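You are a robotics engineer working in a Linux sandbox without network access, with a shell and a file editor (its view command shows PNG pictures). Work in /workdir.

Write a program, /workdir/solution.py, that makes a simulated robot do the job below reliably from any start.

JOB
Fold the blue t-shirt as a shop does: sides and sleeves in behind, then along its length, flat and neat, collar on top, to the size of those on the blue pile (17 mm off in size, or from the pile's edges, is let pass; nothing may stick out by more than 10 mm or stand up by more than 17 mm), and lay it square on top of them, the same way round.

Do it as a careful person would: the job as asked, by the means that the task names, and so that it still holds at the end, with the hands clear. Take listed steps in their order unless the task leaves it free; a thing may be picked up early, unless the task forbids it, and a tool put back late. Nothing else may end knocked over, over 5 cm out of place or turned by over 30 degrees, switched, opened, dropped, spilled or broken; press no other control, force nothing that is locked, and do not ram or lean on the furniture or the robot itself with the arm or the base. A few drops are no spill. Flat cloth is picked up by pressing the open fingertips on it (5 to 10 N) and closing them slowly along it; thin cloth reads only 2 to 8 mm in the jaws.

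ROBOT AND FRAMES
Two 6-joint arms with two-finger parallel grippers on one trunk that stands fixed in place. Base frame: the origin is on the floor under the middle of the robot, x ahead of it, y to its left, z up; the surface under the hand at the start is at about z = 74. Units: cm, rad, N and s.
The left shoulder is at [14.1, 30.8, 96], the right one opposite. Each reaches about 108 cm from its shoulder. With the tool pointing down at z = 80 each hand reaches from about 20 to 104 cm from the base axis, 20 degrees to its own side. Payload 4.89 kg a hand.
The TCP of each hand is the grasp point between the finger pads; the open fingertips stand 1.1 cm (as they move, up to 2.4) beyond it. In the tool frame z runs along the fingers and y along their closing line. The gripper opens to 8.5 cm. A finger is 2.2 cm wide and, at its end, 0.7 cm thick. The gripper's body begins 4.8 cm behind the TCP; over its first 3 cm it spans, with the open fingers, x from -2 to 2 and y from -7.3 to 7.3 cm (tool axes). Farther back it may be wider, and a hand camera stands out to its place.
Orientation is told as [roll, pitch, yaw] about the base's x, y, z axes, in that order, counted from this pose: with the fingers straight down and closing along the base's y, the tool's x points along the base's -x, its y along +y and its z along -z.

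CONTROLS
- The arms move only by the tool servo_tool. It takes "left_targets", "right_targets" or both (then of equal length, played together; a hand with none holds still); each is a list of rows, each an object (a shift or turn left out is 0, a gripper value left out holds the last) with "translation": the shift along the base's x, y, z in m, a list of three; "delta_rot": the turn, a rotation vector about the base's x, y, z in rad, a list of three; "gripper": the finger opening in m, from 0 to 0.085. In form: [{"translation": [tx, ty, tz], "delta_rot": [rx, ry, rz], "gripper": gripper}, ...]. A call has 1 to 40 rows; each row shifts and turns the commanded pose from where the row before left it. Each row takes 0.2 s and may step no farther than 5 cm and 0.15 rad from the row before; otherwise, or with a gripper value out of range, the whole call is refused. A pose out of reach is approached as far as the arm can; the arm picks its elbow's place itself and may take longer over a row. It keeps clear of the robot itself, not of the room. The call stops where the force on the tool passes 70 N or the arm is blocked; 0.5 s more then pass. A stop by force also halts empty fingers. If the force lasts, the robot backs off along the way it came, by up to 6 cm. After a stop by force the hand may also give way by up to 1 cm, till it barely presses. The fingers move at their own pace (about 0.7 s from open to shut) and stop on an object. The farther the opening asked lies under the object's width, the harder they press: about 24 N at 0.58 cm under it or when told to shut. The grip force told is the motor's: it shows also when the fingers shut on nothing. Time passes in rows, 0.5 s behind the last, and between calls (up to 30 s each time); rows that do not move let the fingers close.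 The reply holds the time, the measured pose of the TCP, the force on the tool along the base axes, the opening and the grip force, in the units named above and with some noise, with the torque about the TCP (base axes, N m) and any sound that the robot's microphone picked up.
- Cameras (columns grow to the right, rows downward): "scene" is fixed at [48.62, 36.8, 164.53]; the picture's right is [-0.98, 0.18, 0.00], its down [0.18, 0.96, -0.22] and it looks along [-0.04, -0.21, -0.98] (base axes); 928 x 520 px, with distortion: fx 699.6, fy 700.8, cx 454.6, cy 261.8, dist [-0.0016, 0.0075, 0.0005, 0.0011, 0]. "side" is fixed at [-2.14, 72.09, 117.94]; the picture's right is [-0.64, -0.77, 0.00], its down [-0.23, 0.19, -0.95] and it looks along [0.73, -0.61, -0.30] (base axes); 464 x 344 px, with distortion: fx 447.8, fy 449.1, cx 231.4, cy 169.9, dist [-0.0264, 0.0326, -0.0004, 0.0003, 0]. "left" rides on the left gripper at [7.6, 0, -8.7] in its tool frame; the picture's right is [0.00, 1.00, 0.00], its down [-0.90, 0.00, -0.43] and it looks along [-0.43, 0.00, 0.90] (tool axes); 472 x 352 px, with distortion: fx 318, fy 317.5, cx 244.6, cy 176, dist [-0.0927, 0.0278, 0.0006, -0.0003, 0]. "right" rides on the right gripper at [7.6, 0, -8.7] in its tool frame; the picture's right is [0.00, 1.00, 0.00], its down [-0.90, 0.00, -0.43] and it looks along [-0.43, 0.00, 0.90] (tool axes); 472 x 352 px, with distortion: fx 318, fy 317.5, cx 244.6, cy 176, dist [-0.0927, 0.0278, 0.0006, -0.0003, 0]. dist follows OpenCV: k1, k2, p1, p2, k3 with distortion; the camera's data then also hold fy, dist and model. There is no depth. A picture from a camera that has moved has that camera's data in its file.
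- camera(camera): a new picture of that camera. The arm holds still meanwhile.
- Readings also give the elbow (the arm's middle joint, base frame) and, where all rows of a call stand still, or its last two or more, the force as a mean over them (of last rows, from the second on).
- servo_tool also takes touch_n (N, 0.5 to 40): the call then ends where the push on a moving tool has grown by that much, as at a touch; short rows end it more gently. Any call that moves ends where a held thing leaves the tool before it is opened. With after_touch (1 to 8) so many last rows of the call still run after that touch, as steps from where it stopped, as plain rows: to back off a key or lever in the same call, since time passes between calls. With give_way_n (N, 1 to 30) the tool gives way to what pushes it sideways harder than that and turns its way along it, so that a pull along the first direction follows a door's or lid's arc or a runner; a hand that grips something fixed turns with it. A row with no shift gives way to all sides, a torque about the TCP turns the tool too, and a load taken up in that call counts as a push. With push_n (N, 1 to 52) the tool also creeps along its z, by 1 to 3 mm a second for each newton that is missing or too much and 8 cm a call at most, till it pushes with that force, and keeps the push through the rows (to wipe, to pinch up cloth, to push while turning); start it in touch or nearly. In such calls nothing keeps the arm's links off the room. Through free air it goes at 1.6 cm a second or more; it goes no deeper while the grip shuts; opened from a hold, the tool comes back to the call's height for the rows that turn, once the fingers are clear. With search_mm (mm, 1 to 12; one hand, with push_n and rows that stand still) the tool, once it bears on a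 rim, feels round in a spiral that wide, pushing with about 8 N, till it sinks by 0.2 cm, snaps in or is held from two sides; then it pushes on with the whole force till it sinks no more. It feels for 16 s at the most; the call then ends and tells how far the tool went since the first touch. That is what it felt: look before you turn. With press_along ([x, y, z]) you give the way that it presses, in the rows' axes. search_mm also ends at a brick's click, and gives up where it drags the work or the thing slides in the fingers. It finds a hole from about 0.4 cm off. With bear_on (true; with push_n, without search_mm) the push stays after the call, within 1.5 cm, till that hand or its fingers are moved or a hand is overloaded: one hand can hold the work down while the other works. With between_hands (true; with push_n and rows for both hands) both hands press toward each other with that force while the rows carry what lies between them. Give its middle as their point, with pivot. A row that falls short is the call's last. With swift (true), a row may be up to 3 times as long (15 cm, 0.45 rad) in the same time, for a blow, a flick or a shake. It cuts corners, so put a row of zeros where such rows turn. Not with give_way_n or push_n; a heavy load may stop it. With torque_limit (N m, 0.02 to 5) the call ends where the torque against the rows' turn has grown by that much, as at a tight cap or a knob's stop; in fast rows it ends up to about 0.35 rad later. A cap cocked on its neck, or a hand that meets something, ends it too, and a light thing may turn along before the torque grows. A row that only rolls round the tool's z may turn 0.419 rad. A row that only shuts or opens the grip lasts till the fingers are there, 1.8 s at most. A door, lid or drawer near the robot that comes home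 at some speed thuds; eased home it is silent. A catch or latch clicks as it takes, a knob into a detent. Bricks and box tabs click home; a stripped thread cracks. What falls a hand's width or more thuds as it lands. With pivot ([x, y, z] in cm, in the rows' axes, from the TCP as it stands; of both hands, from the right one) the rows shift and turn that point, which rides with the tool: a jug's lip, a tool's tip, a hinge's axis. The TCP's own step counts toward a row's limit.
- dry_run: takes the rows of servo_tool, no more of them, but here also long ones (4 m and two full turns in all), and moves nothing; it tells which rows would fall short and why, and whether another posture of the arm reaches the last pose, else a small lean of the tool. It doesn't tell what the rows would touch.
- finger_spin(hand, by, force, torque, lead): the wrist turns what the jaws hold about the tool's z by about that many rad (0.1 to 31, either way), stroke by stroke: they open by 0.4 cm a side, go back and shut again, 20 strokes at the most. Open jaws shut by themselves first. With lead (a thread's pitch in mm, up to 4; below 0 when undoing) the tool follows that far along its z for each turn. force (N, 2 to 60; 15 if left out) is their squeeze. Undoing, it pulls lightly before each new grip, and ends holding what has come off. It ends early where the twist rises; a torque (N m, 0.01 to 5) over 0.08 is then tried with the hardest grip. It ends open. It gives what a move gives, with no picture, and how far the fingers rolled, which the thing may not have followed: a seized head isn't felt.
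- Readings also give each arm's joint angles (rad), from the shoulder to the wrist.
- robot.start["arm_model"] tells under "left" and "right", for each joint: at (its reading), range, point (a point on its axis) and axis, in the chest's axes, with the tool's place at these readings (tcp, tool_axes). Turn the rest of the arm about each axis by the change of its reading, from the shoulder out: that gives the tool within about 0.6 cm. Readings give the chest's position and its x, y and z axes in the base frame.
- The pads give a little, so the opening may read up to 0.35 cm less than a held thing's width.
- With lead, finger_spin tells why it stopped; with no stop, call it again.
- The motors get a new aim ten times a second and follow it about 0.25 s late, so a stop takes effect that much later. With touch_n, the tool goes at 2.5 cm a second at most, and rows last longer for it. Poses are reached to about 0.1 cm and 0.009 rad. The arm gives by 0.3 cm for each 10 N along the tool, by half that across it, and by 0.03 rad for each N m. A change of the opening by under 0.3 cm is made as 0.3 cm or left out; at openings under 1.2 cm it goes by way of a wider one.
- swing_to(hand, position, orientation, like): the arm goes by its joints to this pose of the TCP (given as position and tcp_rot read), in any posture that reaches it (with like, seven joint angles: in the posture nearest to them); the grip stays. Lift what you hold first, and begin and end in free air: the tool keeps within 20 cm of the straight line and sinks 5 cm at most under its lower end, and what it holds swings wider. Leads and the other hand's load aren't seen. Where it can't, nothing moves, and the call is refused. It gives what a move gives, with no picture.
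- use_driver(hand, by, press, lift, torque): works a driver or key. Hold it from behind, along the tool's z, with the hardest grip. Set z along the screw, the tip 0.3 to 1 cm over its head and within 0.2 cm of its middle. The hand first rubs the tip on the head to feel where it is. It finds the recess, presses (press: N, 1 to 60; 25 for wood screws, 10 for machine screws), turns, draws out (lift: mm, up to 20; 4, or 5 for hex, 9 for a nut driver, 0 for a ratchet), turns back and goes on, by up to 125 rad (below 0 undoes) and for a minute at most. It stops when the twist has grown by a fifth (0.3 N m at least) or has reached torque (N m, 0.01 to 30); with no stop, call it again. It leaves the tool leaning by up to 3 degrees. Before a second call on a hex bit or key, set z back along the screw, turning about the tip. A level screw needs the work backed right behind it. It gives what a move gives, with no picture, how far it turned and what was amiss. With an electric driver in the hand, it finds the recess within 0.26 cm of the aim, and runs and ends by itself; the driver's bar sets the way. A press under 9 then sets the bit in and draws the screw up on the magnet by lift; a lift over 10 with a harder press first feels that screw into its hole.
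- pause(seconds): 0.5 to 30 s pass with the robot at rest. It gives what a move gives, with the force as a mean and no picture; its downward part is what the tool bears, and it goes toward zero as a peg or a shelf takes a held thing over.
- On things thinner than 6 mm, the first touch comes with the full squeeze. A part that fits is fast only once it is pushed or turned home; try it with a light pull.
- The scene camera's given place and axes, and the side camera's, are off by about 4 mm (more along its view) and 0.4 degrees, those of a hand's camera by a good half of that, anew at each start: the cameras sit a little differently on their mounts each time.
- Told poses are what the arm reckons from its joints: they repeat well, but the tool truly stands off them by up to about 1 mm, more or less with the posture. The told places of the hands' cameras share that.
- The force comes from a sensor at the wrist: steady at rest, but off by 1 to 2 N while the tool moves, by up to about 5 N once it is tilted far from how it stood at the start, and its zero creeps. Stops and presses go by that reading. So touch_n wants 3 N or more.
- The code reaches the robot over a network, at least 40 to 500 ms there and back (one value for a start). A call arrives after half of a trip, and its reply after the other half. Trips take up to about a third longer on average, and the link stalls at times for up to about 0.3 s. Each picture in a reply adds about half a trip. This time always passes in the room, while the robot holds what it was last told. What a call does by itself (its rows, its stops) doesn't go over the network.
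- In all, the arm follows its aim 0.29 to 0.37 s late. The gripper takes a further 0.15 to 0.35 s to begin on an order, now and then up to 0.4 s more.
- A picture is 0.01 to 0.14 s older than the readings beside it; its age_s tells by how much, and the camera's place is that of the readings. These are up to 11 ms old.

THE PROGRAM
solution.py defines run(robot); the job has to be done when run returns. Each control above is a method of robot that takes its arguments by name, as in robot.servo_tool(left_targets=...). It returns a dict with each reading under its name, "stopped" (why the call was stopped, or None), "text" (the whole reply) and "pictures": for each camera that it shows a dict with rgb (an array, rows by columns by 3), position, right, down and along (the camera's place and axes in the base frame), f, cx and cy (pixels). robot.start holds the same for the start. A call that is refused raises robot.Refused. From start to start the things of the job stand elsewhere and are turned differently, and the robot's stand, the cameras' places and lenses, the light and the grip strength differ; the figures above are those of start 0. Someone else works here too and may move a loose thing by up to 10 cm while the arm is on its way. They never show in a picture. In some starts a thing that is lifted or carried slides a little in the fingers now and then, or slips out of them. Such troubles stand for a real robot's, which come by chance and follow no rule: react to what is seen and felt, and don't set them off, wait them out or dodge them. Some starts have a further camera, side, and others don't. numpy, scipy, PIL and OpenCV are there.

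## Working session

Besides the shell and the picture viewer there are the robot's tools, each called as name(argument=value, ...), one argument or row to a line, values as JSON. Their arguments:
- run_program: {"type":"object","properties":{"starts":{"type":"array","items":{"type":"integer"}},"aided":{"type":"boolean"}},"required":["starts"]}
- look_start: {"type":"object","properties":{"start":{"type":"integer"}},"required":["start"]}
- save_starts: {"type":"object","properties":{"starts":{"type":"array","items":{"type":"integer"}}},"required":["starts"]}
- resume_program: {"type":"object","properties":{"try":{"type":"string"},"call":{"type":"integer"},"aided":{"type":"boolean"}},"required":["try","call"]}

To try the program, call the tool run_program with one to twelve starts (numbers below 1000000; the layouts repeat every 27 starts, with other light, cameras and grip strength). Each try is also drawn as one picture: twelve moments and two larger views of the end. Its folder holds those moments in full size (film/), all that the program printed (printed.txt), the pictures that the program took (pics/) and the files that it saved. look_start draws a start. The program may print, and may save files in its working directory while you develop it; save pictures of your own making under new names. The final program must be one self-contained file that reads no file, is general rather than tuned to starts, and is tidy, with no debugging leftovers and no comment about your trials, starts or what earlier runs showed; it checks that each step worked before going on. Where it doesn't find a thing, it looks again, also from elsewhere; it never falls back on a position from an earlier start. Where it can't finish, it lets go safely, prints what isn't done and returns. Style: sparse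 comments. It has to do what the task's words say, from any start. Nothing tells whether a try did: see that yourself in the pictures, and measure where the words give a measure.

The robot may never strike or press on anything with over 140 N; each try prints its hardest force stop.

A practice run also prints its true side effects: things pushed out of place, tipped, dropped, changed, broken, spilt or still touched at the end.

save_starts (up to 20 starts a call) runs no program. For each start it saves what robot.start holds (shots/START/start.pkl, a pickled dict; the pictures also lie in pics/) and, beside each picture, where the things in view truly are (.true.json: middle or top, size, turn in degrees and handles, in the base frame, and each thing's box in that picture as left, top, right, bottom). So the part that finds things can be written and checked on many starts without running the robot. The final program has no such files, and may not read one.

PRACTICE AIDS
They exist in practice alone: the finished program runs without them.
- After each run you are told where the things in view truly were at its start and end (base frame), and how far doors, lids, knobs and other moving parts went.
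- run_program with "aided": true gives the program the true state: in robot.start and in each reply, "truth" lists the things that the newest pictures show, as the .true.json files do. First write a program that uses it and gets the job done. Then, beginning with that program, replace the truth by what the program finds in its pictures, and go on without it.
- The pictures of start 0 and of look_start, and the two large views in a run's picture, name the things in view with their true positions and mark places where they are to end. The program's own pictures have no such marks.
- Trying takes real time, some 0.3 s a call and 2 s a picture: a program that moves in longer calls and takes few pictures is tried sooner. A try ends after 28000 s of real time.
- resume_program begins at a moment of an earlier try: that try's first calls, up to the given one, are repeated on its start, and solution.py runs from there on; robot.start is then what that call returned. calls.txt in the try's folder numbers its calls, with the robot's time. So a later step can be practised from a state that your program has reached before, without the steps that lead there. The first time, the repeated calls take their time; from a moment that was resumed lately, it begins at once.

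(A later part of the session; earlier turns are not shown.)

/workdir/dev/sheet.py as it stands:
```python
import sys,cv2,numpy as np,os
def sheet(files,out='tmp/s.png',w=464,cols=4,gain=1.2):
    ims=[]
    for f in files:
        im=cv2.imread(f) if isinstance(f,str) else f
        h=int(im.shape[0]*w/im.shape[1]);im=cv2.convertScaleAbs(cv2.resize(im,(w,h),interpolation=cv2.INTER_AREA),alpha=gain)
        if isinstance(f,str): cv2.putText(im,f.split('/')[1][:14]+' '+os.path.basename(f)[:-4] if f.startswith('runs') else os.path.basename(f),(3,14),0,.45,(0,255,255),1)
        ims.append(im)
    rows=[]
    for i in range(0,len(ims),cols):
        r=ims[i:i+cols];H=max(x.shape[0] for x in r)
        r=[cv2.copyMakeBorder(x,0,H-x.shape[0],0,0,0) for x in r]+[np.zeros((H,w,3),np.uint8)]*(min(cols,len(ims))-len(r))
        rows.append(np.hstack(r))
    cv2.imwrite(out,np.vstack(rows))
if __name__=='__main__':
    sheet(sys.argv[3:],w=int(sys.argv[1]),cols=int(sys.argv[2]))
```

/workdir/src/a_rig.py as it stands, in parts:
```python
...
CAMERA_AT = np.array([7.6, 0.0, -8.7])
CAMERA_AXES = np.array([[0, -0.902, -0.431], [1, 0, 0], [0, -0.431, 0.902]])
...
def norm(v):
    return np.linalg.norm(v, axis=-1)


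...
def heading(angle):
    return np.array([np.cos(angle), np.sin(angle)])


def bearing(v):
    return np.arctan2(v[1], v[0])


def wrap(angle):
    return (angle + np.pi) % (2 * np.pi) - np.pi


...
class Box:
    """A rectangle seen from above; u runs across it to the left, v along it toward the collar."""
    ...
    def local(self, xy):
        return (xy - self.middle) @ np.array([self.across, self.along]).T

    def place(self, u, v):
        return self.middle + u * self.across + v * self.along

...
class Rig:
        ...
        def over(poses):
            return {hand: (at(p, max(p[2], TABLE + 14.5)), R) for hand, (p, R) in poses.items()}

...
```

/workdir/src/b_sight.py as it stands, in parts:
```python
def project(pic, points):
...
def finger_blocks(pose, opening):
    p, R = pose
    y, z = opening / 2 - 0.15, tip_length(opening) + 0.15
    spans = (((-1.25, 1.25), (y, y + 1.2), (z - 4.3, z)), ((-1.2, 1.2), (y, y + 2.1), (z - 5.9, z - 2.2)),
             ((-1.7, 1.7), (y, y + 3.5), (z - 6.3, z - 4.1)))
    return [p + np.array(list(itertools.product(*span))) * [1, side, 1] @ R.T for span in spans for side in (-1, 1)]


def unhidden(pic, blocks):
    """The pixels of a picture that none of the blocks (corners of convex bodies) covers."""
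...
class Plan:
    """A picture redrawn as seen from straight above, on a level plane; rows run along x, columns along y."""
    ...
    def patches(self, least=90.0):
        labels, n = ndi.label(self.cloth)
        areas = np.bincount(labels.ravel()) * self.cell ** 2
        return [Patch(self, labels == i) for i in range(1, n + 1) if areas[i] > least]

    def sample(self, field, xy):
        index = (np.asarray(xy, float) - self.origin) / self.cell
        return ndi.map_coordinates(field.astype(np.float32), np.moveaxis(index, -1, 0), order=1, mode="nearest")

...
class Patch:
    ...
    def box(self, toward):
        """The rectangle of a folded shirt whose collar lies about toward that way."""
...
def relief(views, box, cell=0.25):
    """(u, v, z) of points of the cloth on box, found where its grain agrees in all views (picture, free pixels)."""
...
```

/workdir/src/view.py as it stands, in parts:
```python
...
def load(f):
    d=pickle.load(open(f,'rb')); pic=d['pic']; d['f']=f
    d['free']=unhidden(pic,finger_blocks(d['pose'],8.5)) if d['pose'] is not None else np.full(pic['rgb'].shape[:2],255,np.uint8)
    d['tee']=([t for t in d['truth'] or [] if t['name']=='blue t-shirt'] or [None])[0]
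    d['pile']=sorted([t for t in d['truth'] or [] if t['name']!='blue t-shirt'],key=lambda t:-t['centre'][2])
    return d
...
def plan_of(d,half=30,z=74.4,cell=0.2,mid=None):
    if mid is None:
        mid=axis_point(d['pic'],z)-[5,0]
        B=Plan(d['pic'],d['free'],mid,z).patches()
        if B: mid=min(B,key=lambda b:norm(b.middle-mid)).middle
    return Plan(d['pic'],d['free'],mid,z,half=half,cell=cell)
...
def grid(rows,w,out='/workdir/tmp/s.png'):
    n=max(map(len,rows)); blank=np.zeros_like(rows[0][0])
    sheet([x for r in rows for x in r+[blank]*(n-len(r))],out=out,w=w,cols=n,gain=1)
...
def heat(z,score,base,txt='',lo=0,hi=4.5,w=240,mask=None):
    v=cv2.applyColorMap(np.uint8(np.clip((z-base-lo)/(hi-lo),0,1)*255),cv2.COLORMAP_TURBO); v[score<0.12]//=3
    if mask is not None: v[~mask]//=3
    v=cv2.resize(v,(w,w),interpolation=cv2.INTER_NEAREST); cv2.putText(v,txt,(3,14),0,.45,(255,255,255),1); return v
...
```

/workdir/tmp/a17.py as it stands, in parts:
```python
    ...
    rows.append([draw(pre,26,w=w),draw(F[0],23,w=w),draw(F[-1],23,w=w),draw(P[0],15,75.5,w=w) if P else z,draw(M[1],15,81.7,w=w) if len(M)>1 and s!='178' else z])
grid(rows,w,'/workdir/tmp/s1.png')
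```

run_program(
  starts=[217,221,224,225,228,229,231,233,235,237,238,240],
)

```text
start 217: the program ran to its end; ended at 406 s after 162 calls; force stops 0; side effects: none; picture: runs/027_start217/film.png
truly, at the start (base frame, cm): blue t-shirt middle [69.2, 39.2, 76.6], its own corners (two of the hem, then the upper outer ends) [[71.1, 39.4, 74.1], [65.6, 43.2, 74.1], [62.1, 45.5, 74.5], [78.3, 35.4, 74.1]], the middle of its top edge [64.3, 49.7, 74.1], 24% lying open; folded blue t-shirt middle [73.0, 68.3, 79.2], turned -91.0 degrees; folded blue t-shirt middle [73.6, 67.6, 77.1], turned -89.0 degrees
truly, at the end (base frame, cm): blue t-shirt middle [71.7, 68.9, 81.4], its own corners (two of the hem, then the upper outer ends) [[79.4, 71.7, 80.9], [79.5, 64.8, 81.0], [75.5, 72.8, 82.5], [73.9, 72.6, 81.4]], the middle of its top edge [83.3, 68.2, 80.4], 30% lying open

start 221: the program ran to its end; ended at 409 s after 152 calls; force stops 0; side effects: none; picture: runs/027_start221/film.png
truly, at the start (base frame, cm): blue t-shirt middle [62.6, 40.3, 76.6], its own corners (two of the hem, then the upper outer ends) [[64.4, 40.0, 74.1], [60.1, 45.1, 74.1], [57.4, 48.3, 74.5], [70.3, 34.2, 74.1]], the middle of its top edge [60.6, 51.7, 74.1], 24% lying open; folded blue t-shirt middle [70.0, 69.5, 79.2], turned -72.0 degrees; folded blue t-shirt middle [70.6, 69.0, 77.1], turned -71.0 degrees; folded blue t-shirt middle [71.0, 69.9, 75.0], turned -74.0 degrees
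truly, at the end (base frame, cm): blue t-shirt middle [68.9, 69.4, 81.4], its own corners (two of the hem, then the upper outer ends) [[76.3, 74.7, 81.2], [78.5, 68.4, 81.8], [70.3, 65.9, 81.2], [70.5, 73.0, 81.2]], the middle of its top edge [79.5, 73.0, 80.5], 28% lying open

start 224: the program ran to its end; ended at 635 s after 268 calls; force stops 0; side effects: none; picture: runs/027_start224/film.png
truly, at the start (base frame, cm): blue t-shirt middle [59.6, 47.4, 76.6], its own corners (two of the hem, then the upper outer ends) [[61.5, 47.0, 74.1], [57.3, 52.2, 74.1], [54.7, 55.5, 74.5], [67.1, 41.0, 74.1]], the middle of its top edge [58.1, 58.8, 74.1], 24% lying open; folded blue t-shirt middle [49.3, 78.3, 79.2], turned -90.0 degrees; folded blue t-shirt middle [49.9, 77.7, 77.1], turned -89.0 degrees; folded blue t-shirt middle [50.3, 78.1, 75.0], turned -92.0 degrees
truly, at the end (base frame, cm): blue t-shirt middle [48.7, 78.8, 81.4], its own corners (two of the hem, then the upper outer ends) [[55.8, 84.4, 81.3], [56.8, 76.7, 80.8], [53.6, 71.5, 81.1], [51.8, 86.9, 81.4]], the middle of its top edge [60.5, 78.9, 80.4], 29% lying open
Starting anew: the folded shirt isn't of the pile's size and shape

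start 225: the program ran to its end; ended at 1096 s after 510 calls; force stops 0; side effects: none; picture: runs/027_start225/film.png
truly, at the start (base frame, cm): blue t-shirt middle [41.5, 42.3, 76.6], its own corners (two of the hem, then the upper outer ends) [[43.2, 41.6, 74.1], [40.0, 47.4, 74.1], [37.9, 51.1, 74.5], [47.8, 34.7, 74.1]], the middle of its top edge [41.8, 53.8, 74.1], 24% lying open; folded blue t-shirt middle [47.9, 84.3, 79.2], turned -94.0 degrees; folded blue t-shirt middle [48.2, 83.4, 77.1], turned -93.0 degrees
truly, at the end (base frame, cm): blue t-shirt middle [47.5, 84.6, 81.3], its own corners (two of the hem, then the upper outer ends) [[55.5, 88.8, 80.8], [54.4, 81.9, 81.5], [54.1, 75.6, 82.0], [48.8, 91.6, 81.1]], the middle of its top edge [59.6, 85.2, 80.4], 31% lying open
Starting anew: the shirt doesn't lie square on the pile
Starting anew: the shirt doesn't lie square on the pile

start 228: the program ran to its end; ended at 350 s after 142 calls; force stops 0; side effects: none; picture: runs/027_start228/film.png
truly, at the start (base frame, cm): blue t-shirt middle [53.9, 32.4, 76.6], its own corners (two of the hem, then the upper outer ends) [[55.8, 32.5, 74.1], [50.3, 36.3, 74.1], [46.9, 38.7, 74.5], [63.0, 28.4, 74.1]], the middle of its top edge [49.1, 42.8, 74.1], 24% lying open; folded blue t-shirt middle [58.5, 65.8, 79.2], turned -112.0 degrees; folded blue t-shirt middle [58.4, 65.0, 77.1], turned -111.0 degrees; folded blue t-shirt middle [59.1, 65.6, 75.0], turned -113.0 degrees
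truly, at the end (base frame, cm): blue t-shirt middle [58.9, 66.7, 81.3], its own corners (two of the hem, then the upper outer ends) [[65.6, 66.3, 81.2], [63.0, 62.0, 81.0], [65.3, 67.4, 82.1], [64.1, 64.7, 80.8]], the middle of its top edge [70.2, 62.6, 79.6], 30% lying open; folded blue t-shirt middle [58.7, 66.1, 79.2], turned -113.0 degrees; folded blue t-shirt middle [58.4, 65.1, 77.1], turned -111.0 degrees

start 229: the program ran to its end; ended at 520 s after 229 calls; force stops 0; side effects: none; picture: runs/027_start229/film.png
truly, at the start (base frame, cm): blue t-shirt middle [77.5, -1.6, 76.6], its own corners (two of the hem, then the upper outer ends) [[79.1, -2.6, 74.1], [76.8, 3.7, 74.1], [75.3, 7.6, 74.5], [82.7, -10.0, 74.1]], the middle of its top edge [79.6, 9.7, 74.1], 24% lying open; folded blue t-shirt middle [71.7, 32.9, 79.2], turned -111.0 degrees; folded blue t-shirt middle [71.6, 32.1, 77.1], turned -110.0 degrees; folded blue t-shirt middle [72.3, 32.7, 75.0], turned -112.0 degrees
truly, at the end (base frame, cm): blue t-shirt middle [71.4, 34.2, 81.4], its own corners (two of the hem, then the upper outer ends) [[80.9, 32.8, 81.1], [78.8, 28.1, 81.0], [76.1, 37.5, 81.6], [73.7, 29.5, 81.2]], the middle of its top edge [81.9, 30.7, 80.4], 29% lying open
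Starting anew: the sides were not folded in evenly

start 231: the program ran to its end; ended at 1615 s after 554 calls; force stops 0; side effects: none; picture: runs/027_start231/film.png
truly, at the start (base frame, cm): blue t-shirt middle [49.5, -19.5, 76.6], its own corners (two of the hem, then the upper outer ends) [[51.4, -19.5, 74.1], [46.1, -15.4, 74.1], [42.7, -12.8, 74.5], [58.3, -23.9, 74.1]], the middle of its top edge [45.2, -8.8, 74.1], 24% lying open; folded blue t-shirt middle [42.2, 21.7, 79.2], turned -96.0 degrees; folded blue t-shirt middle [42.4, 20.6, 77.1], turned -95.0 degrees; folded blue t-shirt middle [43.0, 21.0, 75.0], turned -97.0 degrees
truly, at the end (base frame, cm): blue t-shirt middle [77.4, -17.9, 74.6], its own corners (two of the hem, then the upper outer ends) [[58.0, -0.5, 74.7], [56.6, -30.9, 74.2], [84.9, -35.4, 76.7], [85.1, 4.0, 74.2]], the middle of its top edge [78.4, -20.5, 74.6], 70% lying open; folded blue t-shirt middle [42.1, 22.0, 79.2], turned -96.0 degrees; folded blue t-shirt middle [42.4, 20.6, 77.1], turned -95.0 degrees
Starting anew: the shirt doesn't lie square on the pile
Starting anew: the shirt could not be folded along its length
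Not done: the shirt could not be spread

start 233: the program ran to its end; ended at 293 s after 130 calls; force stops 0; side effects: none; picture: runs/027_start233/film.png
truly, at the start (base frame, cm): blue t-shirt middle [62.7, -6.5, 76.6], its own corners (two of the hem, then the upper outer ends) [[64.2, -7.6, 74.1], [62.5, -1.2, 74.1], [61.3, 2.9, 74.5], [67.1, -15.4, 74.1]], the middle of its top edge [65.7, 4.6, 74.1], 24% lying open; folded blue t-shirt middle [58.0, 36.3, 79.2], turned -84.0 degrees; folded blue t-shirt middle [58.7, 36.2, 77.1], turned -83.0 degrees; folded blue t-shirt middle [59.2, 36.7, 75.0], turned -86.0 degrees
truly, at the end (base frame, cm): blue t-shirt middle [57.0, 37.2, 81.4], its own corners (two of the hem, then the upper outer ends) [[64.4, 37.7, 81.0], [65.1, 34.5, 81.2], [61.1, 42.5, 81.8], [59.1, 42.0, 81.1]], the middle of its top edge [68.6, 39.3, 80.4], 28% lying open; folded blue t-shirt middle [57.9, 36.8, 79.2], turned -84.0 degrees; folded blue t-shirt middle [58.6, 36.2, 77.1], turned -83.0 degrees; folded blue t-shirt middle [59.2, 36.7, 75.0], turned -86.0 degrees

start 235: the program ran to its end; ended at 770 s after 328 calls; force stops 0; side effects: none; picture: runs/027_start235/film.png
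truly, at the start (base frame, cm): blue t-shirt middle [67.2, 25.0, 76.6], its own corners (two of the hem, then the upper outer ends) [[69.0, 24.5, 74.1], [65.0, 29.9, 74.1], [62.5, 33.2, 74.5], [74.5, 18.3, 74.1]], the middle of its top edge [66.0, 36.4, 74.1], 24% lying open; folded blue t-shirt middle [52.7, 60.4, 79.2], turned -89.0 degrees; folded blue t-shirt middle [53.4, 59.9, 77.1], turned -88.0 degrees; folded blue t-shirt middle [53.7, 60.3, 75.0], turned -90.0 degrees
truly, at the end (base frame, cm): blue t-shirt middle [53.0, 61.3, 81.4], its own corners (two of the hem, then the upper outer ends) [[61.0, 65.6, 81.0], [60.9, 58.0, 81.1], [57.2, 54.3, 81.2], [58.7, 66.7, 81.6]], the middle of its top edge [64.2, 59.0, 80.1], 30% lying open; folded blue t-shirt middle [52.7, 61.4, 79.2], turned -91.0 degrees; folded blue t-shirt middle [53.4, 60.0, 77.1], turned -88.0 degrees; folded blue t-shirt middle [53.7, 60.3, 75.0], turned -91.0 degrees
Starting anew: the shirt didn't land on the pile

start 237: the program ran to its end; ended at 290 s after 134 calls; force stops 0; side effects: none; picture: runs/027_start237/film.png
truly, at the start (base frame, cm): blue t-shirt middle [58.4, -2.3, 76.6], its own corners (two of the hem, then the upper outer ends) [[60.3, -2.7, 74.1], [56.1, 2.5, 74.1], [53.5, 5.8, 74.5], [66.0, -8.7, 74.1]], the middle of its top edge [56.8, 9.1, 74.1], 24% lying open; folded blue t-shirt middle [64.2, 38.0, 79.2], turned -69.0 degrees; folded blue t-shirt middle [64.8, 37.2, 77.1], turned -67.0 degrees; folded blue t-shirt middle [65.1, 38.1, 75.0], turned -70.0 degrees
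truly, at the end (base frame, cm): blue t-shirt middle [63.4, 38.7, 81.5], its own corners (two of the hem, then the upper outer ends) [[70.2, 43.2, 81.1], [71.5, 38.3, 81.5], [68.4, 43.8, 82.5], [61.9, 44.5, 81.1]], the middle of its top edge [74.4, 43.3, 80.4], 28% lying open; folded blue t-shirt middle [64.1, 38.2, 79.2], turned -69.0 degrees; folded blue t-shirt middle [64.8, 37.1, 77.1], turned -68.0 degrees; folded blue t-shirt middle [65.1, 38.1, 75.0], turned -70.0 degrees

start 238: the program ran to its end; ended at 682 s after 273 calls; force stops 0; side effects: none; picture: runs/027_start238/film.png
truly, at the start (base frame, cm): blue t-shirt middle [59.8, 32.3, 76.6], its own corners (two of the hem, then the upper outer ends) [[61.7, 32.0, 74.1], [57.2, 36.9, 74.1], [54.3, 40.0, 74.5], [67.8, 26.4, 74.1]], the middle of its top edge [57.4, 43.5, 74.1], 24% lying open; folded blue t-shirt middle [65.0, 59.9, 79.2], turned -110.0 degrees; folded blue t-shirt middle [65.0, 59.0, 77.1], turned -109.0 degrees; folded blue t-shirt middle [65.7, 59.6, 75.0], turned -112.0 degrees
truly, at the end (base frame, cm): blue t-shirt middle [64.9, 60.6, 81.5], its own corners (two of the hem, then the upper outer ends) [[72.8, 60.7, 81.0], [70.1, 55.2, 81.0], [68.3, 52.0, 81.2], [68.6, 66.7, 81.2]], the middle of its top edge [76.0, 57.3, 80.6], 29% lying open; folded blue t-shirt middle [65.3, 60.7, 79.2], turned -111.0 degrees; folded blue t-shirt middle [65.0, 59.1, 77.1], turned -109.0 degrees
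Starting anew: the shirt doesn't lie square on the pile

start 240: the program ran to its end; ended at 375 s after 183 calls; force stops 0; side effects: none; picture: runs/027_start240/film.png
truly, at the start (base frame, cm): blue t-shirt middle [63.7, 25.6, 76.6], its own corners (two of the hem, then the upper outer ends) [[65.4, 24.6, 74.1], [63.0, 30.9, 74.1], [61.5, 34.8, 74.5], [69.0, 17.2, 74.1]], the middle of its top edge [65.7, 36.9, 74.1], 24% lying open; folded blue t-shirt middle [66.3, 74.0, 79.2], turned -92.0 degrees; folded blue t-shirt middle [66.6, 73.2, 77.1], turned -91.0 degrees; folded blue t-shirt middle [67.2, 73.6, 75.0], turned -94.0 degrees
truly, at the end (base frame, cm): blue t-shirt middle [65.0, 73.4, 81.4], its own corners (two of the hem, then the upper outer ends) [[72.6, 76.3, 81.8], [72.5, 69.3, 81.0], [68.2, 65.3, 81.2], [67.2, 80.6, 81.1]], the middle of its top edge [76.7, 73.0, 80.4], 28% lying open
```

```bash
cd /workdir; ls runs/027_start217; ls runs/027_start217/pics | grep png | tr '\n' ' '; cat runs/027_start217/pics/$(ls runs/027_start217/pics | grep json | tail -1); echo; cat runs/027_start231/printed.txt; tail -12 runs/027_start217/calls.txt; cat tmp/a13.py
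```

```text
calls.txt
film
film.png
pics
printed.txt
solution.py
000_left.png 000_right.png 000_scene.png 000_side.png 002_left.png 003_right.png 006_left.png 008_left.png 011_left.png 013_left.png 022_left.png 025_right.png 038_left.png 040_left.png 046_left.png 048_left.png 061_left.png 063_left.png 069_left.png 071_right.png 079_left.png 082_left.png 090_left.png 092_left.png 100_left.png 103_left.png 105_left.png 107_left.png 110_left.png 112_left.png 119_left.png 126_left.png 128_left.png 130_left.png 138_left.png 156_left.png 158_left.png 161_left.png 163_left.png 165_left.png 172_left.png 174_left.png 176_left.png 178_left.png 180_left.png 187_left.png 189_left.png 191_left.png 193_left.png 195_left.png 197_left.png {"position": [71.1, 66.95, 116.28], "right": [-0.0136, 0.9998, 0.0133], "down": [0.9861, 0.0112, 0.1658], "along": [0.1656, 0.0154, -0.9861], "f": 318.0, "cx": 244.6, "cy": 176.0, "fy": 317.5, "dist": [-0.0927, 0.0278, 0.0006, -0.0003, 0], "model": "radial", "age_s": 0.037}
Starting anew: the shirt doesn't lie square on the pile
Starting anew: the shirt could not be folded along its length
Not done: the shirt could not be spread
151 390.1 s camera
152 392.1 s servo_tool
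153 392.7 s camera
154 394.6 s servo_tool
155 395.1 s camera
156 397.3 s servo_tool
157 397.8 s camera
158 399.8 s servo_tool
159 400.3 s camera
160 402.3 s servo_tool
161 402.8 s camera
162 406.1 s servo_tool
import sys; sys.path.insert(0,'/workdir/src')
from view import *
run=sys.argv[1]; S=list(map(int,sys.argv[2:])); rows=[]; w=240
for s in S:
    D,by=stage_pics(f'{run}_start{s}'); z=np.zeros((w,w,3),np.uint8)
    T=lambda tag:[d for d in D if d.get('tag')==tag]
    if not T('check'): continue
    M=by('misfit')
    row=[draw(T('line_up')[-5:][0],15,75.5,w=w,marks=False),heat_of(relief_of(D,'line_up'),w),draw(M[0],15,81.7,w=w,marks=False),draw(T('check')[0],15,81.7,w=w,marks=False),heat_of(relief_of(D,'check',0),w)]
    for d in T('side')[:2]:
        r=raw(d); uv=project(d['pic'],np.array(d['tee']['centre'] if d['tee'] else [0,0,0],float)).astype(int)
        x=np.clip(uv[0]-150,0,172); y=np.clip(uv[1]-150,0,52); row.append(cv2.resize(r[y:y+300,x:x+300],(w,w),interpolation=cv2.INTER_AREA))
    rows.append(row)
for k in range(0,len(rows),6): grid(rows[k:k+6],w,f'/workdir/tmp/s{k//6+1}.png')
```

View /workdir/runs/027_start231/film.png

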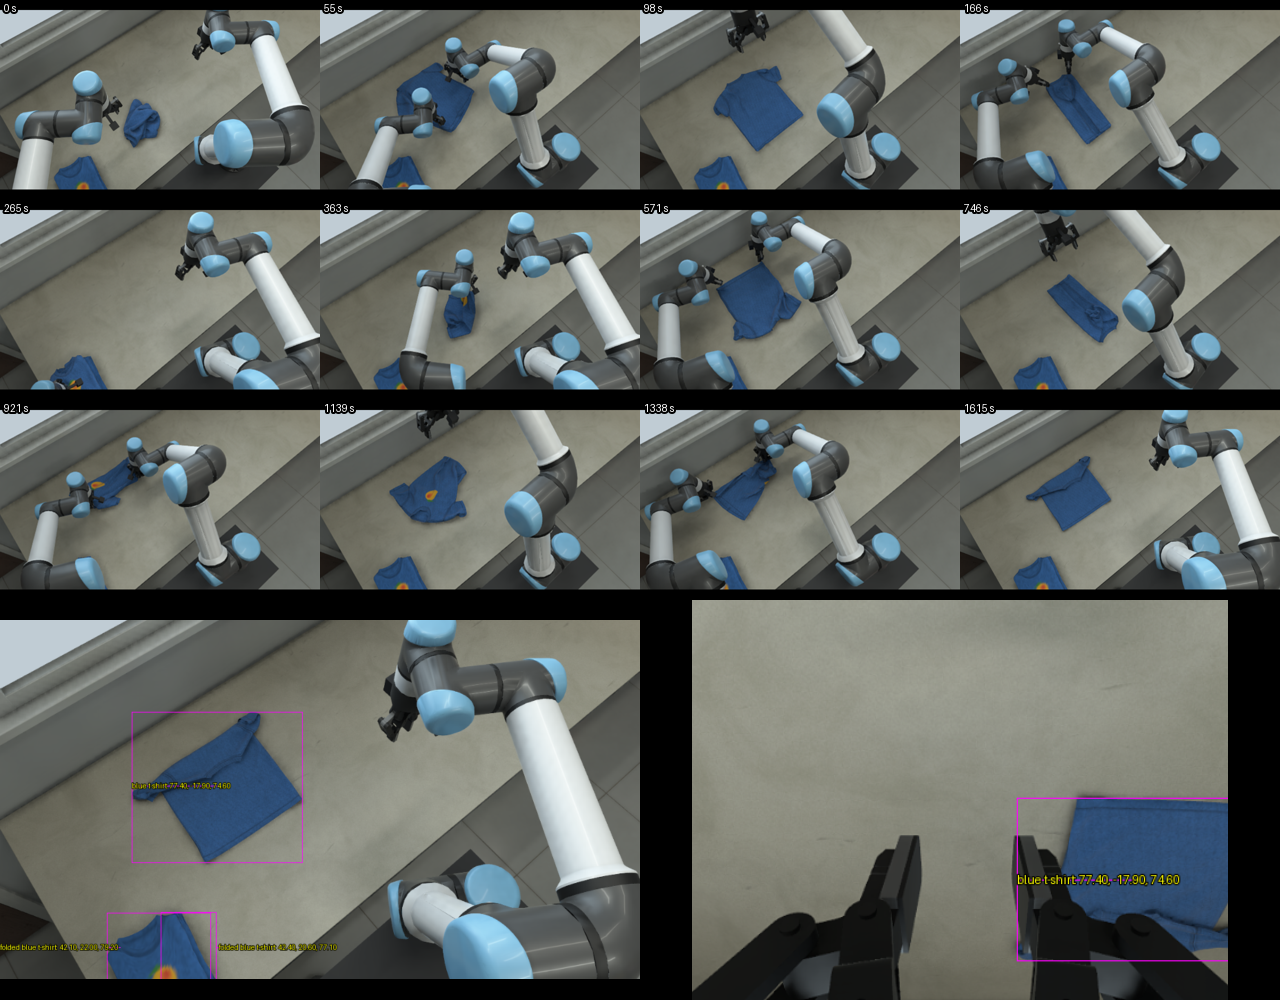

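```bash
cd /workdir; cat > src/uview.py <<'EOF'
import sys,json; sys.path.insert(0,'/workdir/src')
from view import *
def uload(f):
    pic=json.load(open(f[:-4]+'.json')); pic={k:(np.array(v,float) if isinstance(v,list) else v) for k,v in pic.items()}
    pic['rgb']=cv2.imread(f)[...,::-1].copy()
    R=Rot.from_matrix(np.column_stack([pic['right'],pic['down'],pic['along']])@CAMERA_AXES.T).as_matrix(); pose=pic['position']-R@CAMERA_AT,R
    return dict(pic=pic,pose=pose,f=f,n=int(f.split('/')[-1][:3]),tee=None,free=unhidden(pic,finger_blocks(pose,8.5)),z=pic['position'][2])
def upics(run):
    return [uload(f) for f in sorted(glob.glob(f'/workdir/runs/{run}/pics/*.png')) if f.endswith(('left.png','right.png')) and not f.split('/')[-1].startswith('000')]
def udraw(d,half=30,z=74.4,w=200,mid=None):
    P=plan_of(d,half,z,2*half/w,mid)
    v=np.ascontiguousarray(P.rgb[::-1,::-1,::-1]); v=cv2.convertScaleAbs(v,alpha=190/np.percentile(v,85))
    cv2.putText(v,d['f'].split('/')[-3][-3:]+' %d z%.0f'%(d['n'],d['z']),(3,14),0,.5,(0,0,0),2); return v
def rect(d,box,z,half=15,w=300):
    u,v=np.meshgrid(np.linspace(half,-half,w),np.linspace(half,-half,w))
    pts=np.dstack([box.place(u[...,None],v[...,None]),np.full(u.shape,z)]); uv=project(d['pic'],pts).astype(np.float32)
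    im=cv2.remap(d['pic']['rgb'],uv[...,0],uv[...,1],cv2.INTER_LINEAR)[...,::-1]
    return cv2.convertScaleAbs(np.ascontiguousarray(im),alpha=190/np.percentile(im,85))
def frame(im,wd,ln,col,half=15,du=0):
    w=im.shape[0]; k=w/2/half
    cv2.rectangle(im,(int(w/2-(wd/2+du)*k),int(w/2-ln/2*k)),(int(w/2+(wd/2-du)*k),int(w/2+ln/2*k)),col,1)
EOF
cat > tmp/u1.py <<'EOF'
import sys; sys.path.insert(0,'/workdir/src')
from uview import *
# start: (pile x, y, yaw at start), (end pose of the top pile shirt if told)
PILE={217:(73.0,68.3,-91),221:(70.0,69.5,-72),224:(49.3,78.3,-90),225:(47.9,84.3,-94),228:(58.7,66.1,-113),229:(71.7,32.9,-111),233:(57.9,36.8,-84),235:(52.7,61.4,-91),237:(64.1,38.2,-69),238:(65.3,60.7,-111),240:(66.3,74.0,-92)}
exec(open('/workdir/tmp/piles.py').read())
run=sys.argv[1]; rows=[]; w=300
for s in map(int,sys.argv[2:]):
    D=upics(f'{run}_start{s}'); x,y,yaw=PILE[s]; B=Box((x,y),heading(np.radians(yaw+90)))
    last=D[-1]; V=[]
    for d in D[-2::-1]:
        if V and V[-1]['n']-d['n']>3 or len(V)==5: break
        V.append(d)
    V=V[::-1]
    P=Plan(last['pic'],last['free'],B.middle,81.8,half=25,cell=.1); p=min(P.patches(),key=lambda q:norm(q.middle-B.middle)); b=p.box(B.along)
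    q=B.local(p.outline); over=np.array([q.max(0),-q.min(0)])-[9.45,11.45]
    own=(abs(b.local(p.outline))-[b.width/2,b.length/2]).max(0)
    R=Box(B.middle,B.along,24,26); u,v,z,sc=relief([(d['pic'],d['free']) for d in V],R,np.arange(78.7,86.7,.1),cell=.15,window=.45)
    pts=np.dstack([R.place(u[...,None],v[...,None]),z]); eye=P.eye; flat=eye[:2]+(pts[...,:2]-eye[:2])*((P.z-eye[2])/(z-eye[2]))[...,None]
    m=(P.sample(ndi.binary_erosion(p.mask,iterations=4),flat)>.5)&(z>80.4)&(sc>.12); h=z[m]-80.2
    print(s,'views',len(V),'size %.1f x %.1f'%(b.width,b.length),'centre',np.round(B.local(b.middle),1),'turn %.1f'%np.degrees(wrap(bearing(b.along)-bearing(B.along))),'over L %.1f R %.1f top %.1f bottom %.1f'%(*over[:,0],*over[:,1]),'own %.1f'%own.max(),'height med %.1f p99.5 %.1f'%(np.median(h),np.percentile(h,99.5)))
    im=rect(last,B,81.8); frame(im,18.9,22.9,(0,255,0)); frame(im,22.3,26.3,(0,0,255)); cv2.putText(im,str(s),(3,14),0,.5,(0,0,0),2)
    rows+=[im,heat(z-80.2,sc,0,'med %.1f p99.5 %.1f'%(np.median(h),np.percentile(h,99.5)),w=w,mask=m)]
grid([rows[i:i+6] for i in range(0,len(rows),6)],w,'/workdir/tmp/s1.png')
EOF
touch tmp/piles.py; python3 tmp/u1.py 027 217 221 224 225 228 229 233 235 237 238 240
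```

```text
217 views 5 size 19.2 x 23.2 centre [ 0.2 -0.1] turn 1.5 over L 0.7 R 0.1 top 0.1 bottom 0.3 own 0.3 height med 2.4 p99.5 3.0
221 views 5 size 18.1 x 22.3 centre [ 0.2 -0.1] turn -0.0 over L 0.4 R -0.4 top -0.4 bottom -0.1 own 0.6 height med 2.4 p99.5 2.8
224 views 5 size 18.2 x 23.0 centre [0.2 0.4] turn 2.3 over L 0.4 R -0.3 top 0.5 bottom -0.2 own 0.5 height med 2.1 p99.5 2.7
225 views 5 size 19.7 x 22.8 centre [0.2 0.6] turn -1.0 over L 0.7 R 0.5 top 0.5 bottom -0.6 own 0.2 height med 2.0 p99.5 2.7
228 views 5 size 18.6 x 23.5 centre [0.3 0.8] turn 1.6 over L 0.7 R -0.2 top 1.2 bottom -0.6 own 0.4 height med 1.9 p99.5 2.5
229 views 5 size 19.3 x 22.3 centre [1.2 0. ] turn 0.7 over L 1.6 R -0.9 top -0.3 bottom -0.3 own 0.2 height med 2.6 p99.5 3.2
233 views 5 size 17.9 x 22.7 centre [0.7 0.5] turn 2.0 over L 0.7 R -1.1 top 0.5 bottom -0.7 own 0.3 height med 2.0 p99.5 2.5
235 views 5 size 20.0 x 22.4 centre [-0.1  0.7] turn 2.6 over L 1.3 R 1.0 top 0.3 bottom -1.0 own 0.7 height med 2.4 p99.5 2.9
237 views 5 size 18.1 x 22.8 centre [-0.   0.3] turn -0.4 over L -0.2 R 0.0 top 0.3 bottom 0.2 own 0.5 height med 2.4 p99.5 3.1
238 views 5 size 18.5 x 23.6 centre [-0.4  0.8] turn 0.7 over L -0.4 R 0.2 top 1.1 bottom -0.3 own 0.2 height med 2.7 p99.5 3.1
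240 views 5 size 18.8 x 22.9 centre [-0.7 -0.4] turn 1.1 over L -0.2 R 0.9 top -0.3 bottom 0.5 own 0.4 height med 2.3 p99.5 2.9
```

View /workdir/tmp/s1.png

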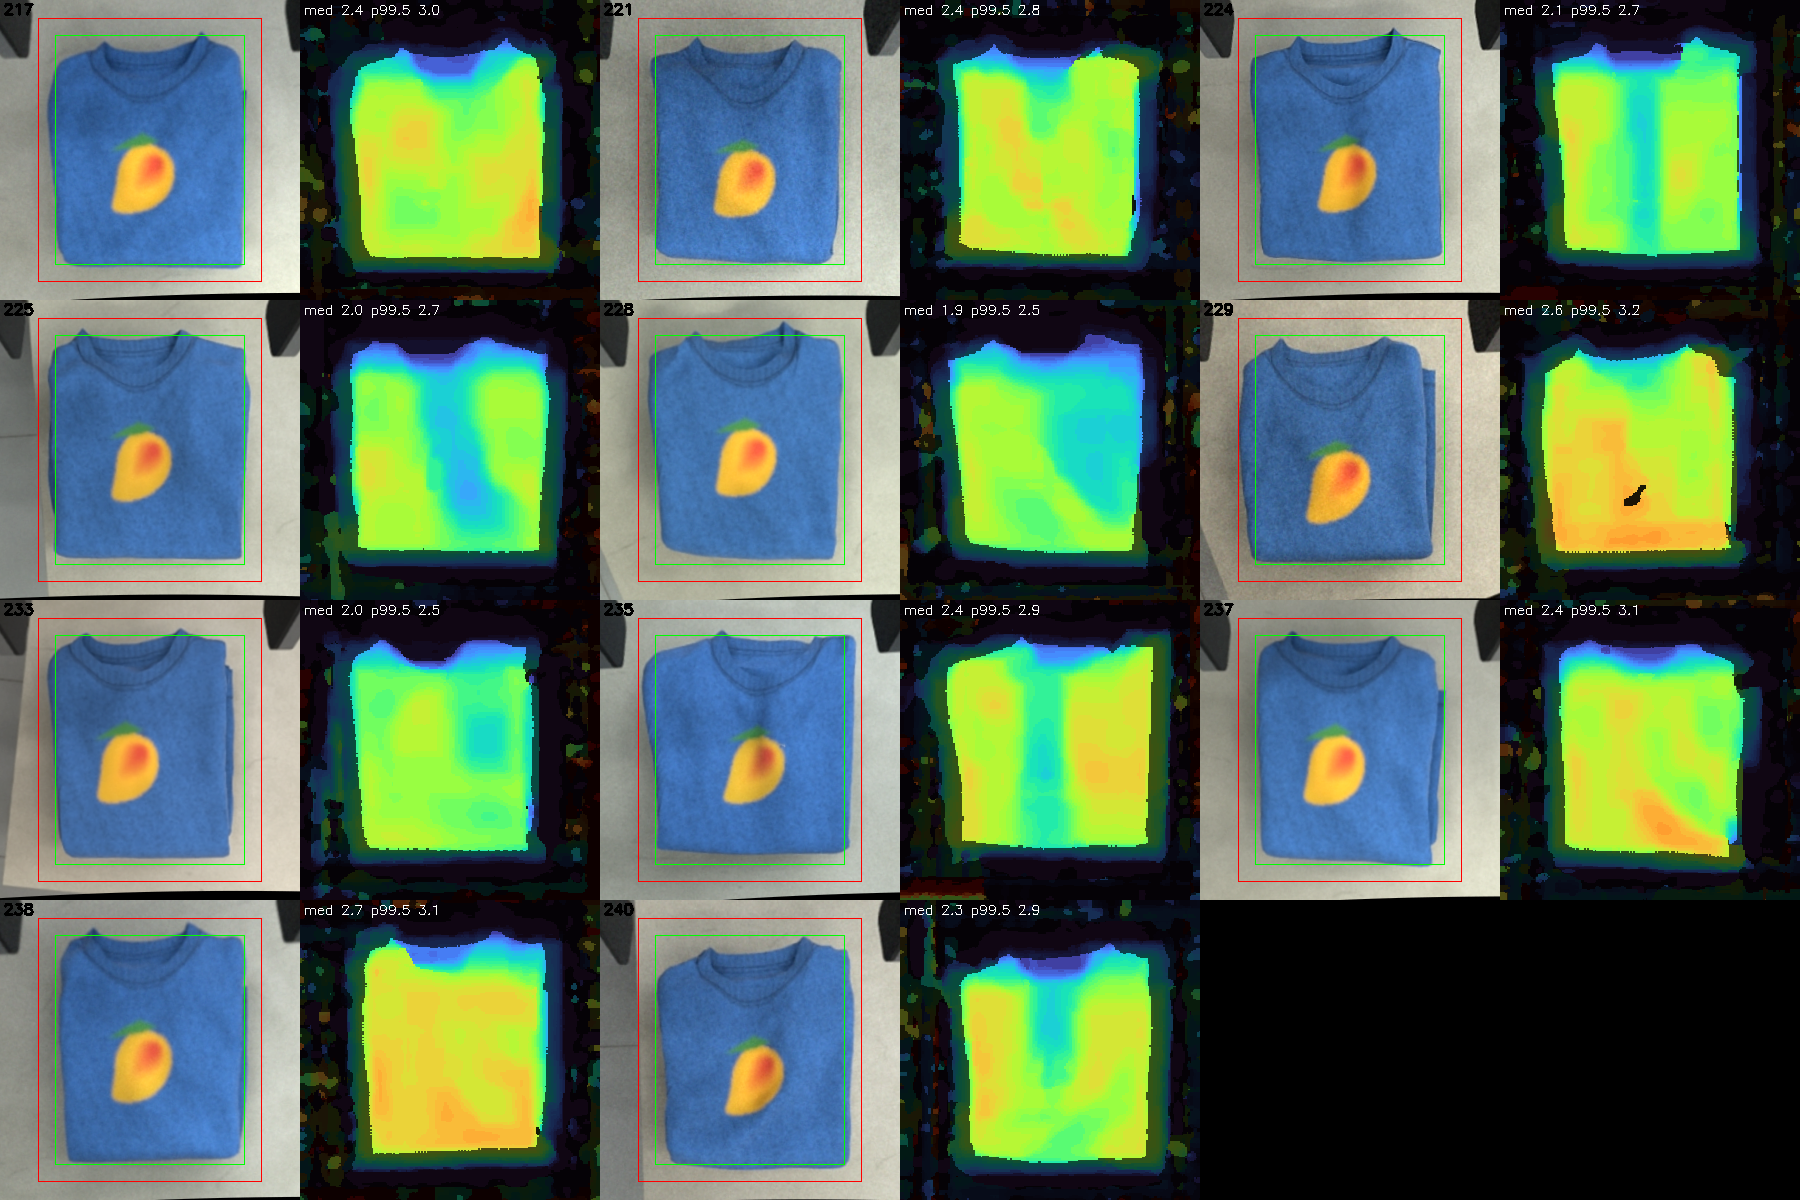

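```bash
cd /workdir; cat > tmp/u2.py <<'EOF'
import sys; sys.path.insert(0,'/workdir/src')
from uview import *
PILE={217:(73.0,68.3,-91),221:(70.0,69.5,-72),224:(49.3,78.3,-90),225:(47.9,84.3,-94),228:(58.5,65.8,-112),229:(71.7,32.9,-111),231:(42.2,21.7,-96),233:(58.0,36.3,-84),235:(52.7,60.4,-89),237:(64.2,38.0,-69),238:(65.0,59.9,-110),240:(66.3,74.0,-92)}
run=sys.argv[1]; ims=[]; w=225
for s in map(int,sys.argv[2:]):
    D=upics(f'{run}_start{s}'); x,y,yaw=PILE[s]; B=Box((x,y),heading(np.radians(yaw+90)))
    for i,d in enumerate(D):
        if abs(d['z']-116.4)<.55 and norm(d['pic']['position'][:2]-B.middle)<4 and d['n']>40:
            P=Plan(d['pic'],d['free'],B.middle,81.8,half=25,cell=.1); p=min(P.patches(),key=lambda q:norm(q.middle-B.middle)); b=p.box(B.along)
            q=B.local(p.outline); over=np.array([q.max(0),-q.min(0)])-[9.45,11.45]
            print(s,d['n'],'size %.1f x %.1f'%(b.width,b.length),'centre',np.round(B.local(b.middle),1),'turn %.1f'%np.degrees(wrap(bearing(b.along)-bearing(B.along))),'over L %.1f R %.1f top %.1f bottom %.1f'%(*over[:,0],*over[:,1]),'motif',None if p.motif is None else np.round(B.local(p.motif),1))
            im=rect(d,B,81.8,w=w); frame(im,18.9,22.9,(0,255,0)); frame(im,22.3,26.3,(0,0,255)); cv2.putText(im,'%d %d'%(s,d['n']),(3,14),0,.5,(0,0,0),2); ims.append(im)
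grid([ims[i:i+8] for i in range(0,len(ims),8)],w,'/workdir/tmp/s1.png')
EOF
python3 tmp/u2.py 027 225 231 235 238 229 217 221 224 228 233 237 240
cat > tmp/u3.py <<'EOF'
import sys; sys.path.insert(0,'/workdir/src')
from uview import *
run=sys.argv[1]; rows=[]; w=180
for s in map(int,sys.argv[2:]):
    D=[d for d in upics(f'{run}_start{s}') if d['z']>122 and d['n']>10]
    ims=[udraw(d,28,w=w) for d in D]; rows+=[ims[i:i+10] for i in range(0,len(ims),10)]
grid(rows,w,'/workdir/tmp/s2.png')
EOF
python3 tmp/u3.py 027 231 225
```

```text
225 140 size 18.9 x 22.3 centre [ 0.4 -0.1] turn -0.2 over L 1.1 R -0.1 top -0.5 bottom 0.0 motif [ 1.5 -2.9]
225 214 size 19.0 x 22.4 centre [0.2 0.6] turn -3.4 over L 1.2 R 0.5 top 0.5 bottom -0.1 motif [ 1.4 -1.7]
225 336 size 19.3 x 23.4 centre [1.4 0.6] turn 3.1 over L 2.3 R -1.0 top 1.0 bottom -0.1 motif [ 2.3 -2.7]
225 393 size 19.2 x 23.7 centre [1.4 0.6] turn 3.7 over L 2.1 R -1.0 top 1.3 bottom -0.0 motif [ 2.3 -2.3]
225 536 size 19.5 x 22.7 centre [0.1 0.4] turn -0.4 over L 0.7 R 0.5 top 0.3 bottom -0.3 motif [ 0.8 -2.3]
225 563 size 19.7 x 22.8 centre [0.2 0.6] turn -1.0 over L 0.7 R 0.5 top 0.5 bottom -0.6 motif [ 0.9 -1.7]
231 130 size 18.7 x 22.5 centre [1.2 0. ] turn 4.0 over L 1.9 R -1.2 top 0.1 bottom 0.1 motif [ 1.9 -2.4]
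231 176 size 18.9 x 23.0 centre [1.3 0.4] turn 3.9 over L 2.0 R -1.2 top 0.7 bottom 0.2 motif [ 2.1 -1.3]
235 129 size 20.5 x 22.6 centre [0.6 0.6] turn -5.0 over L 2.0 R 1.7 top 0.1 bottom -0.3 motif [ 2.  -2.5]
235 335 size 19.4 x 21.6 centre [0.9 0.1] turn 3.7 over L 2.7 R -0.3 top -0.2 bottom -0.9 motif [ 0.6 -2.6]
235 377 size 20.0 x 22.4 centre [0.8 0.8] turn 0.5 over L 2.0 R 0.3 top 0.4 bottom -0.9 motif [ 0.6 -2.1]
238 129 size 18.8 x 23.1 centre [1.2 0.1] turn 0.7 over L 1.6 R -1.1 top 0.2 bottom 0.1 motif [ 3. -3.]
238 174 size 19.1 x 23.4 centre [ 1.3 -0.1] turn 1.1 over L 1.8 R -1.1 top 0.1 bottom 0.4 motif [ 3.1 -3.3]
238 290 size 18.1 x 23.4 centre [0.3 0.6] turn -0.9 over L -0.1 R -0.6 top 0.7 bottom -0.3 motif [ 1.7 -2.2]
238 317 size 18.5 x 23.6 centre [0.5 0.8] turn -0.3 over L 0.4 R -0.6 top 1.0 bottom -0.4 motif [ 1.8 -1.6]
229 212 size 19.2 x 21.9 centre [ 1.1 -0.1] turn 1.4 over L 1.8 R -0.9 top -0.6 bottom -0.3 motif [ 1. -4.]
229 270 size 19.3 x 22.3 centre [1.2 0. ] turn 0.7 over L 1.6 R -0.9 top -0.3 bottom -0.3 motif [ 1.2 -3.7]
217 138 size 19.0 x 22.7 centre [ 0.5 -0. ] turn 2.9 over L 1.2 R -0.3 top 0.1 bottom 0.0 motif [ 1.1 -2.6]
217 197 size 19.2 x 23.2 centre [ 0.2 -0.1] turn 1.5 over L 0.7 R 0.1 top 0.1 bottom 0.3 motif [ 0.7 -2.9]
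221 141 size 18.3 x 21.7 centre [ 0.1 -0.1] turn 0.2 over L 0.4 R -0.4 top -0.7 bottom -0.4 motif [ 0.9 -3.3]
221 186 size 18.1 x 22.3 centre [ 0.2 -0.1] turn -0.0 over L 0.4 R -0.4 top -0.4 bottom -0.1 motif [ 0.5 -3.4]
224 269 size 18.3 x 22.5 centre [0.5 0.2] turn 2.1 over L 0.8 R -0.6 top 0.0 bottom -0.2 motif [ 0.9 -3.2]
224 311 size 18.2 x 23.0 centre [0.2 0.4] turn 2.3 over L 0.4 R -0.3 top 0.5 bottom -0.2 motif [ 0.3 -2.9]
228 130 size 18.0 x 22.7 centre [0.6 0.2] turn 2.4 over L 1.4 R -0.7 top 0.1 bottom -0.3 motif [ 0.7 -2.3]
228 175 size 18.6 x 23.5 centre [0.7 0.9] turn 0.6 over L 0.9 R -0.5 top 1.2 bottom -0.6 motif [ 0.8 -1.2]
233 132 size 17.5 x 22.7 centre [1.  0.4] turn 1.8 over L 1.1 R -1.5 top 0.3 bottom -0.5 motif [ 2.8 -2.6]
233 161 size 17.9 x 22.7 centre [1.2 0.5] turn 2.0 over L 1.2 R -1.6 top 0.5 bottom -0.7 motif [ 2.8 -1.9]
237 135 size 18.0 x 21.8 centre [ 0.5 -0.4] turn 1.2 over L 0.7 R -0.8 top -0.9 bottom 0.5 motif [ 2.1 -2.9]
237 165 size 18.1 x 22.8 centre [0.2 0.3] turn -0.4 over L 0.0 R -0.2 top 0.2 bottom 0.2 motif [ 1.8 -2.1]
240 157 size 18.2 x 22.7 centre [-0.1 -0.3] turn -0.7 over L 0.1 R 0.2 top -0.6 bottom 0.5 motif [ 0.4 -2.8]
240 216 size 18.8 x 22.9 centre [-0.7 -0.4] turn 1.1 over L -0.2 R 0.9 top -0.3 bottom 0.5 motif [-0.5 -3.1]
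```

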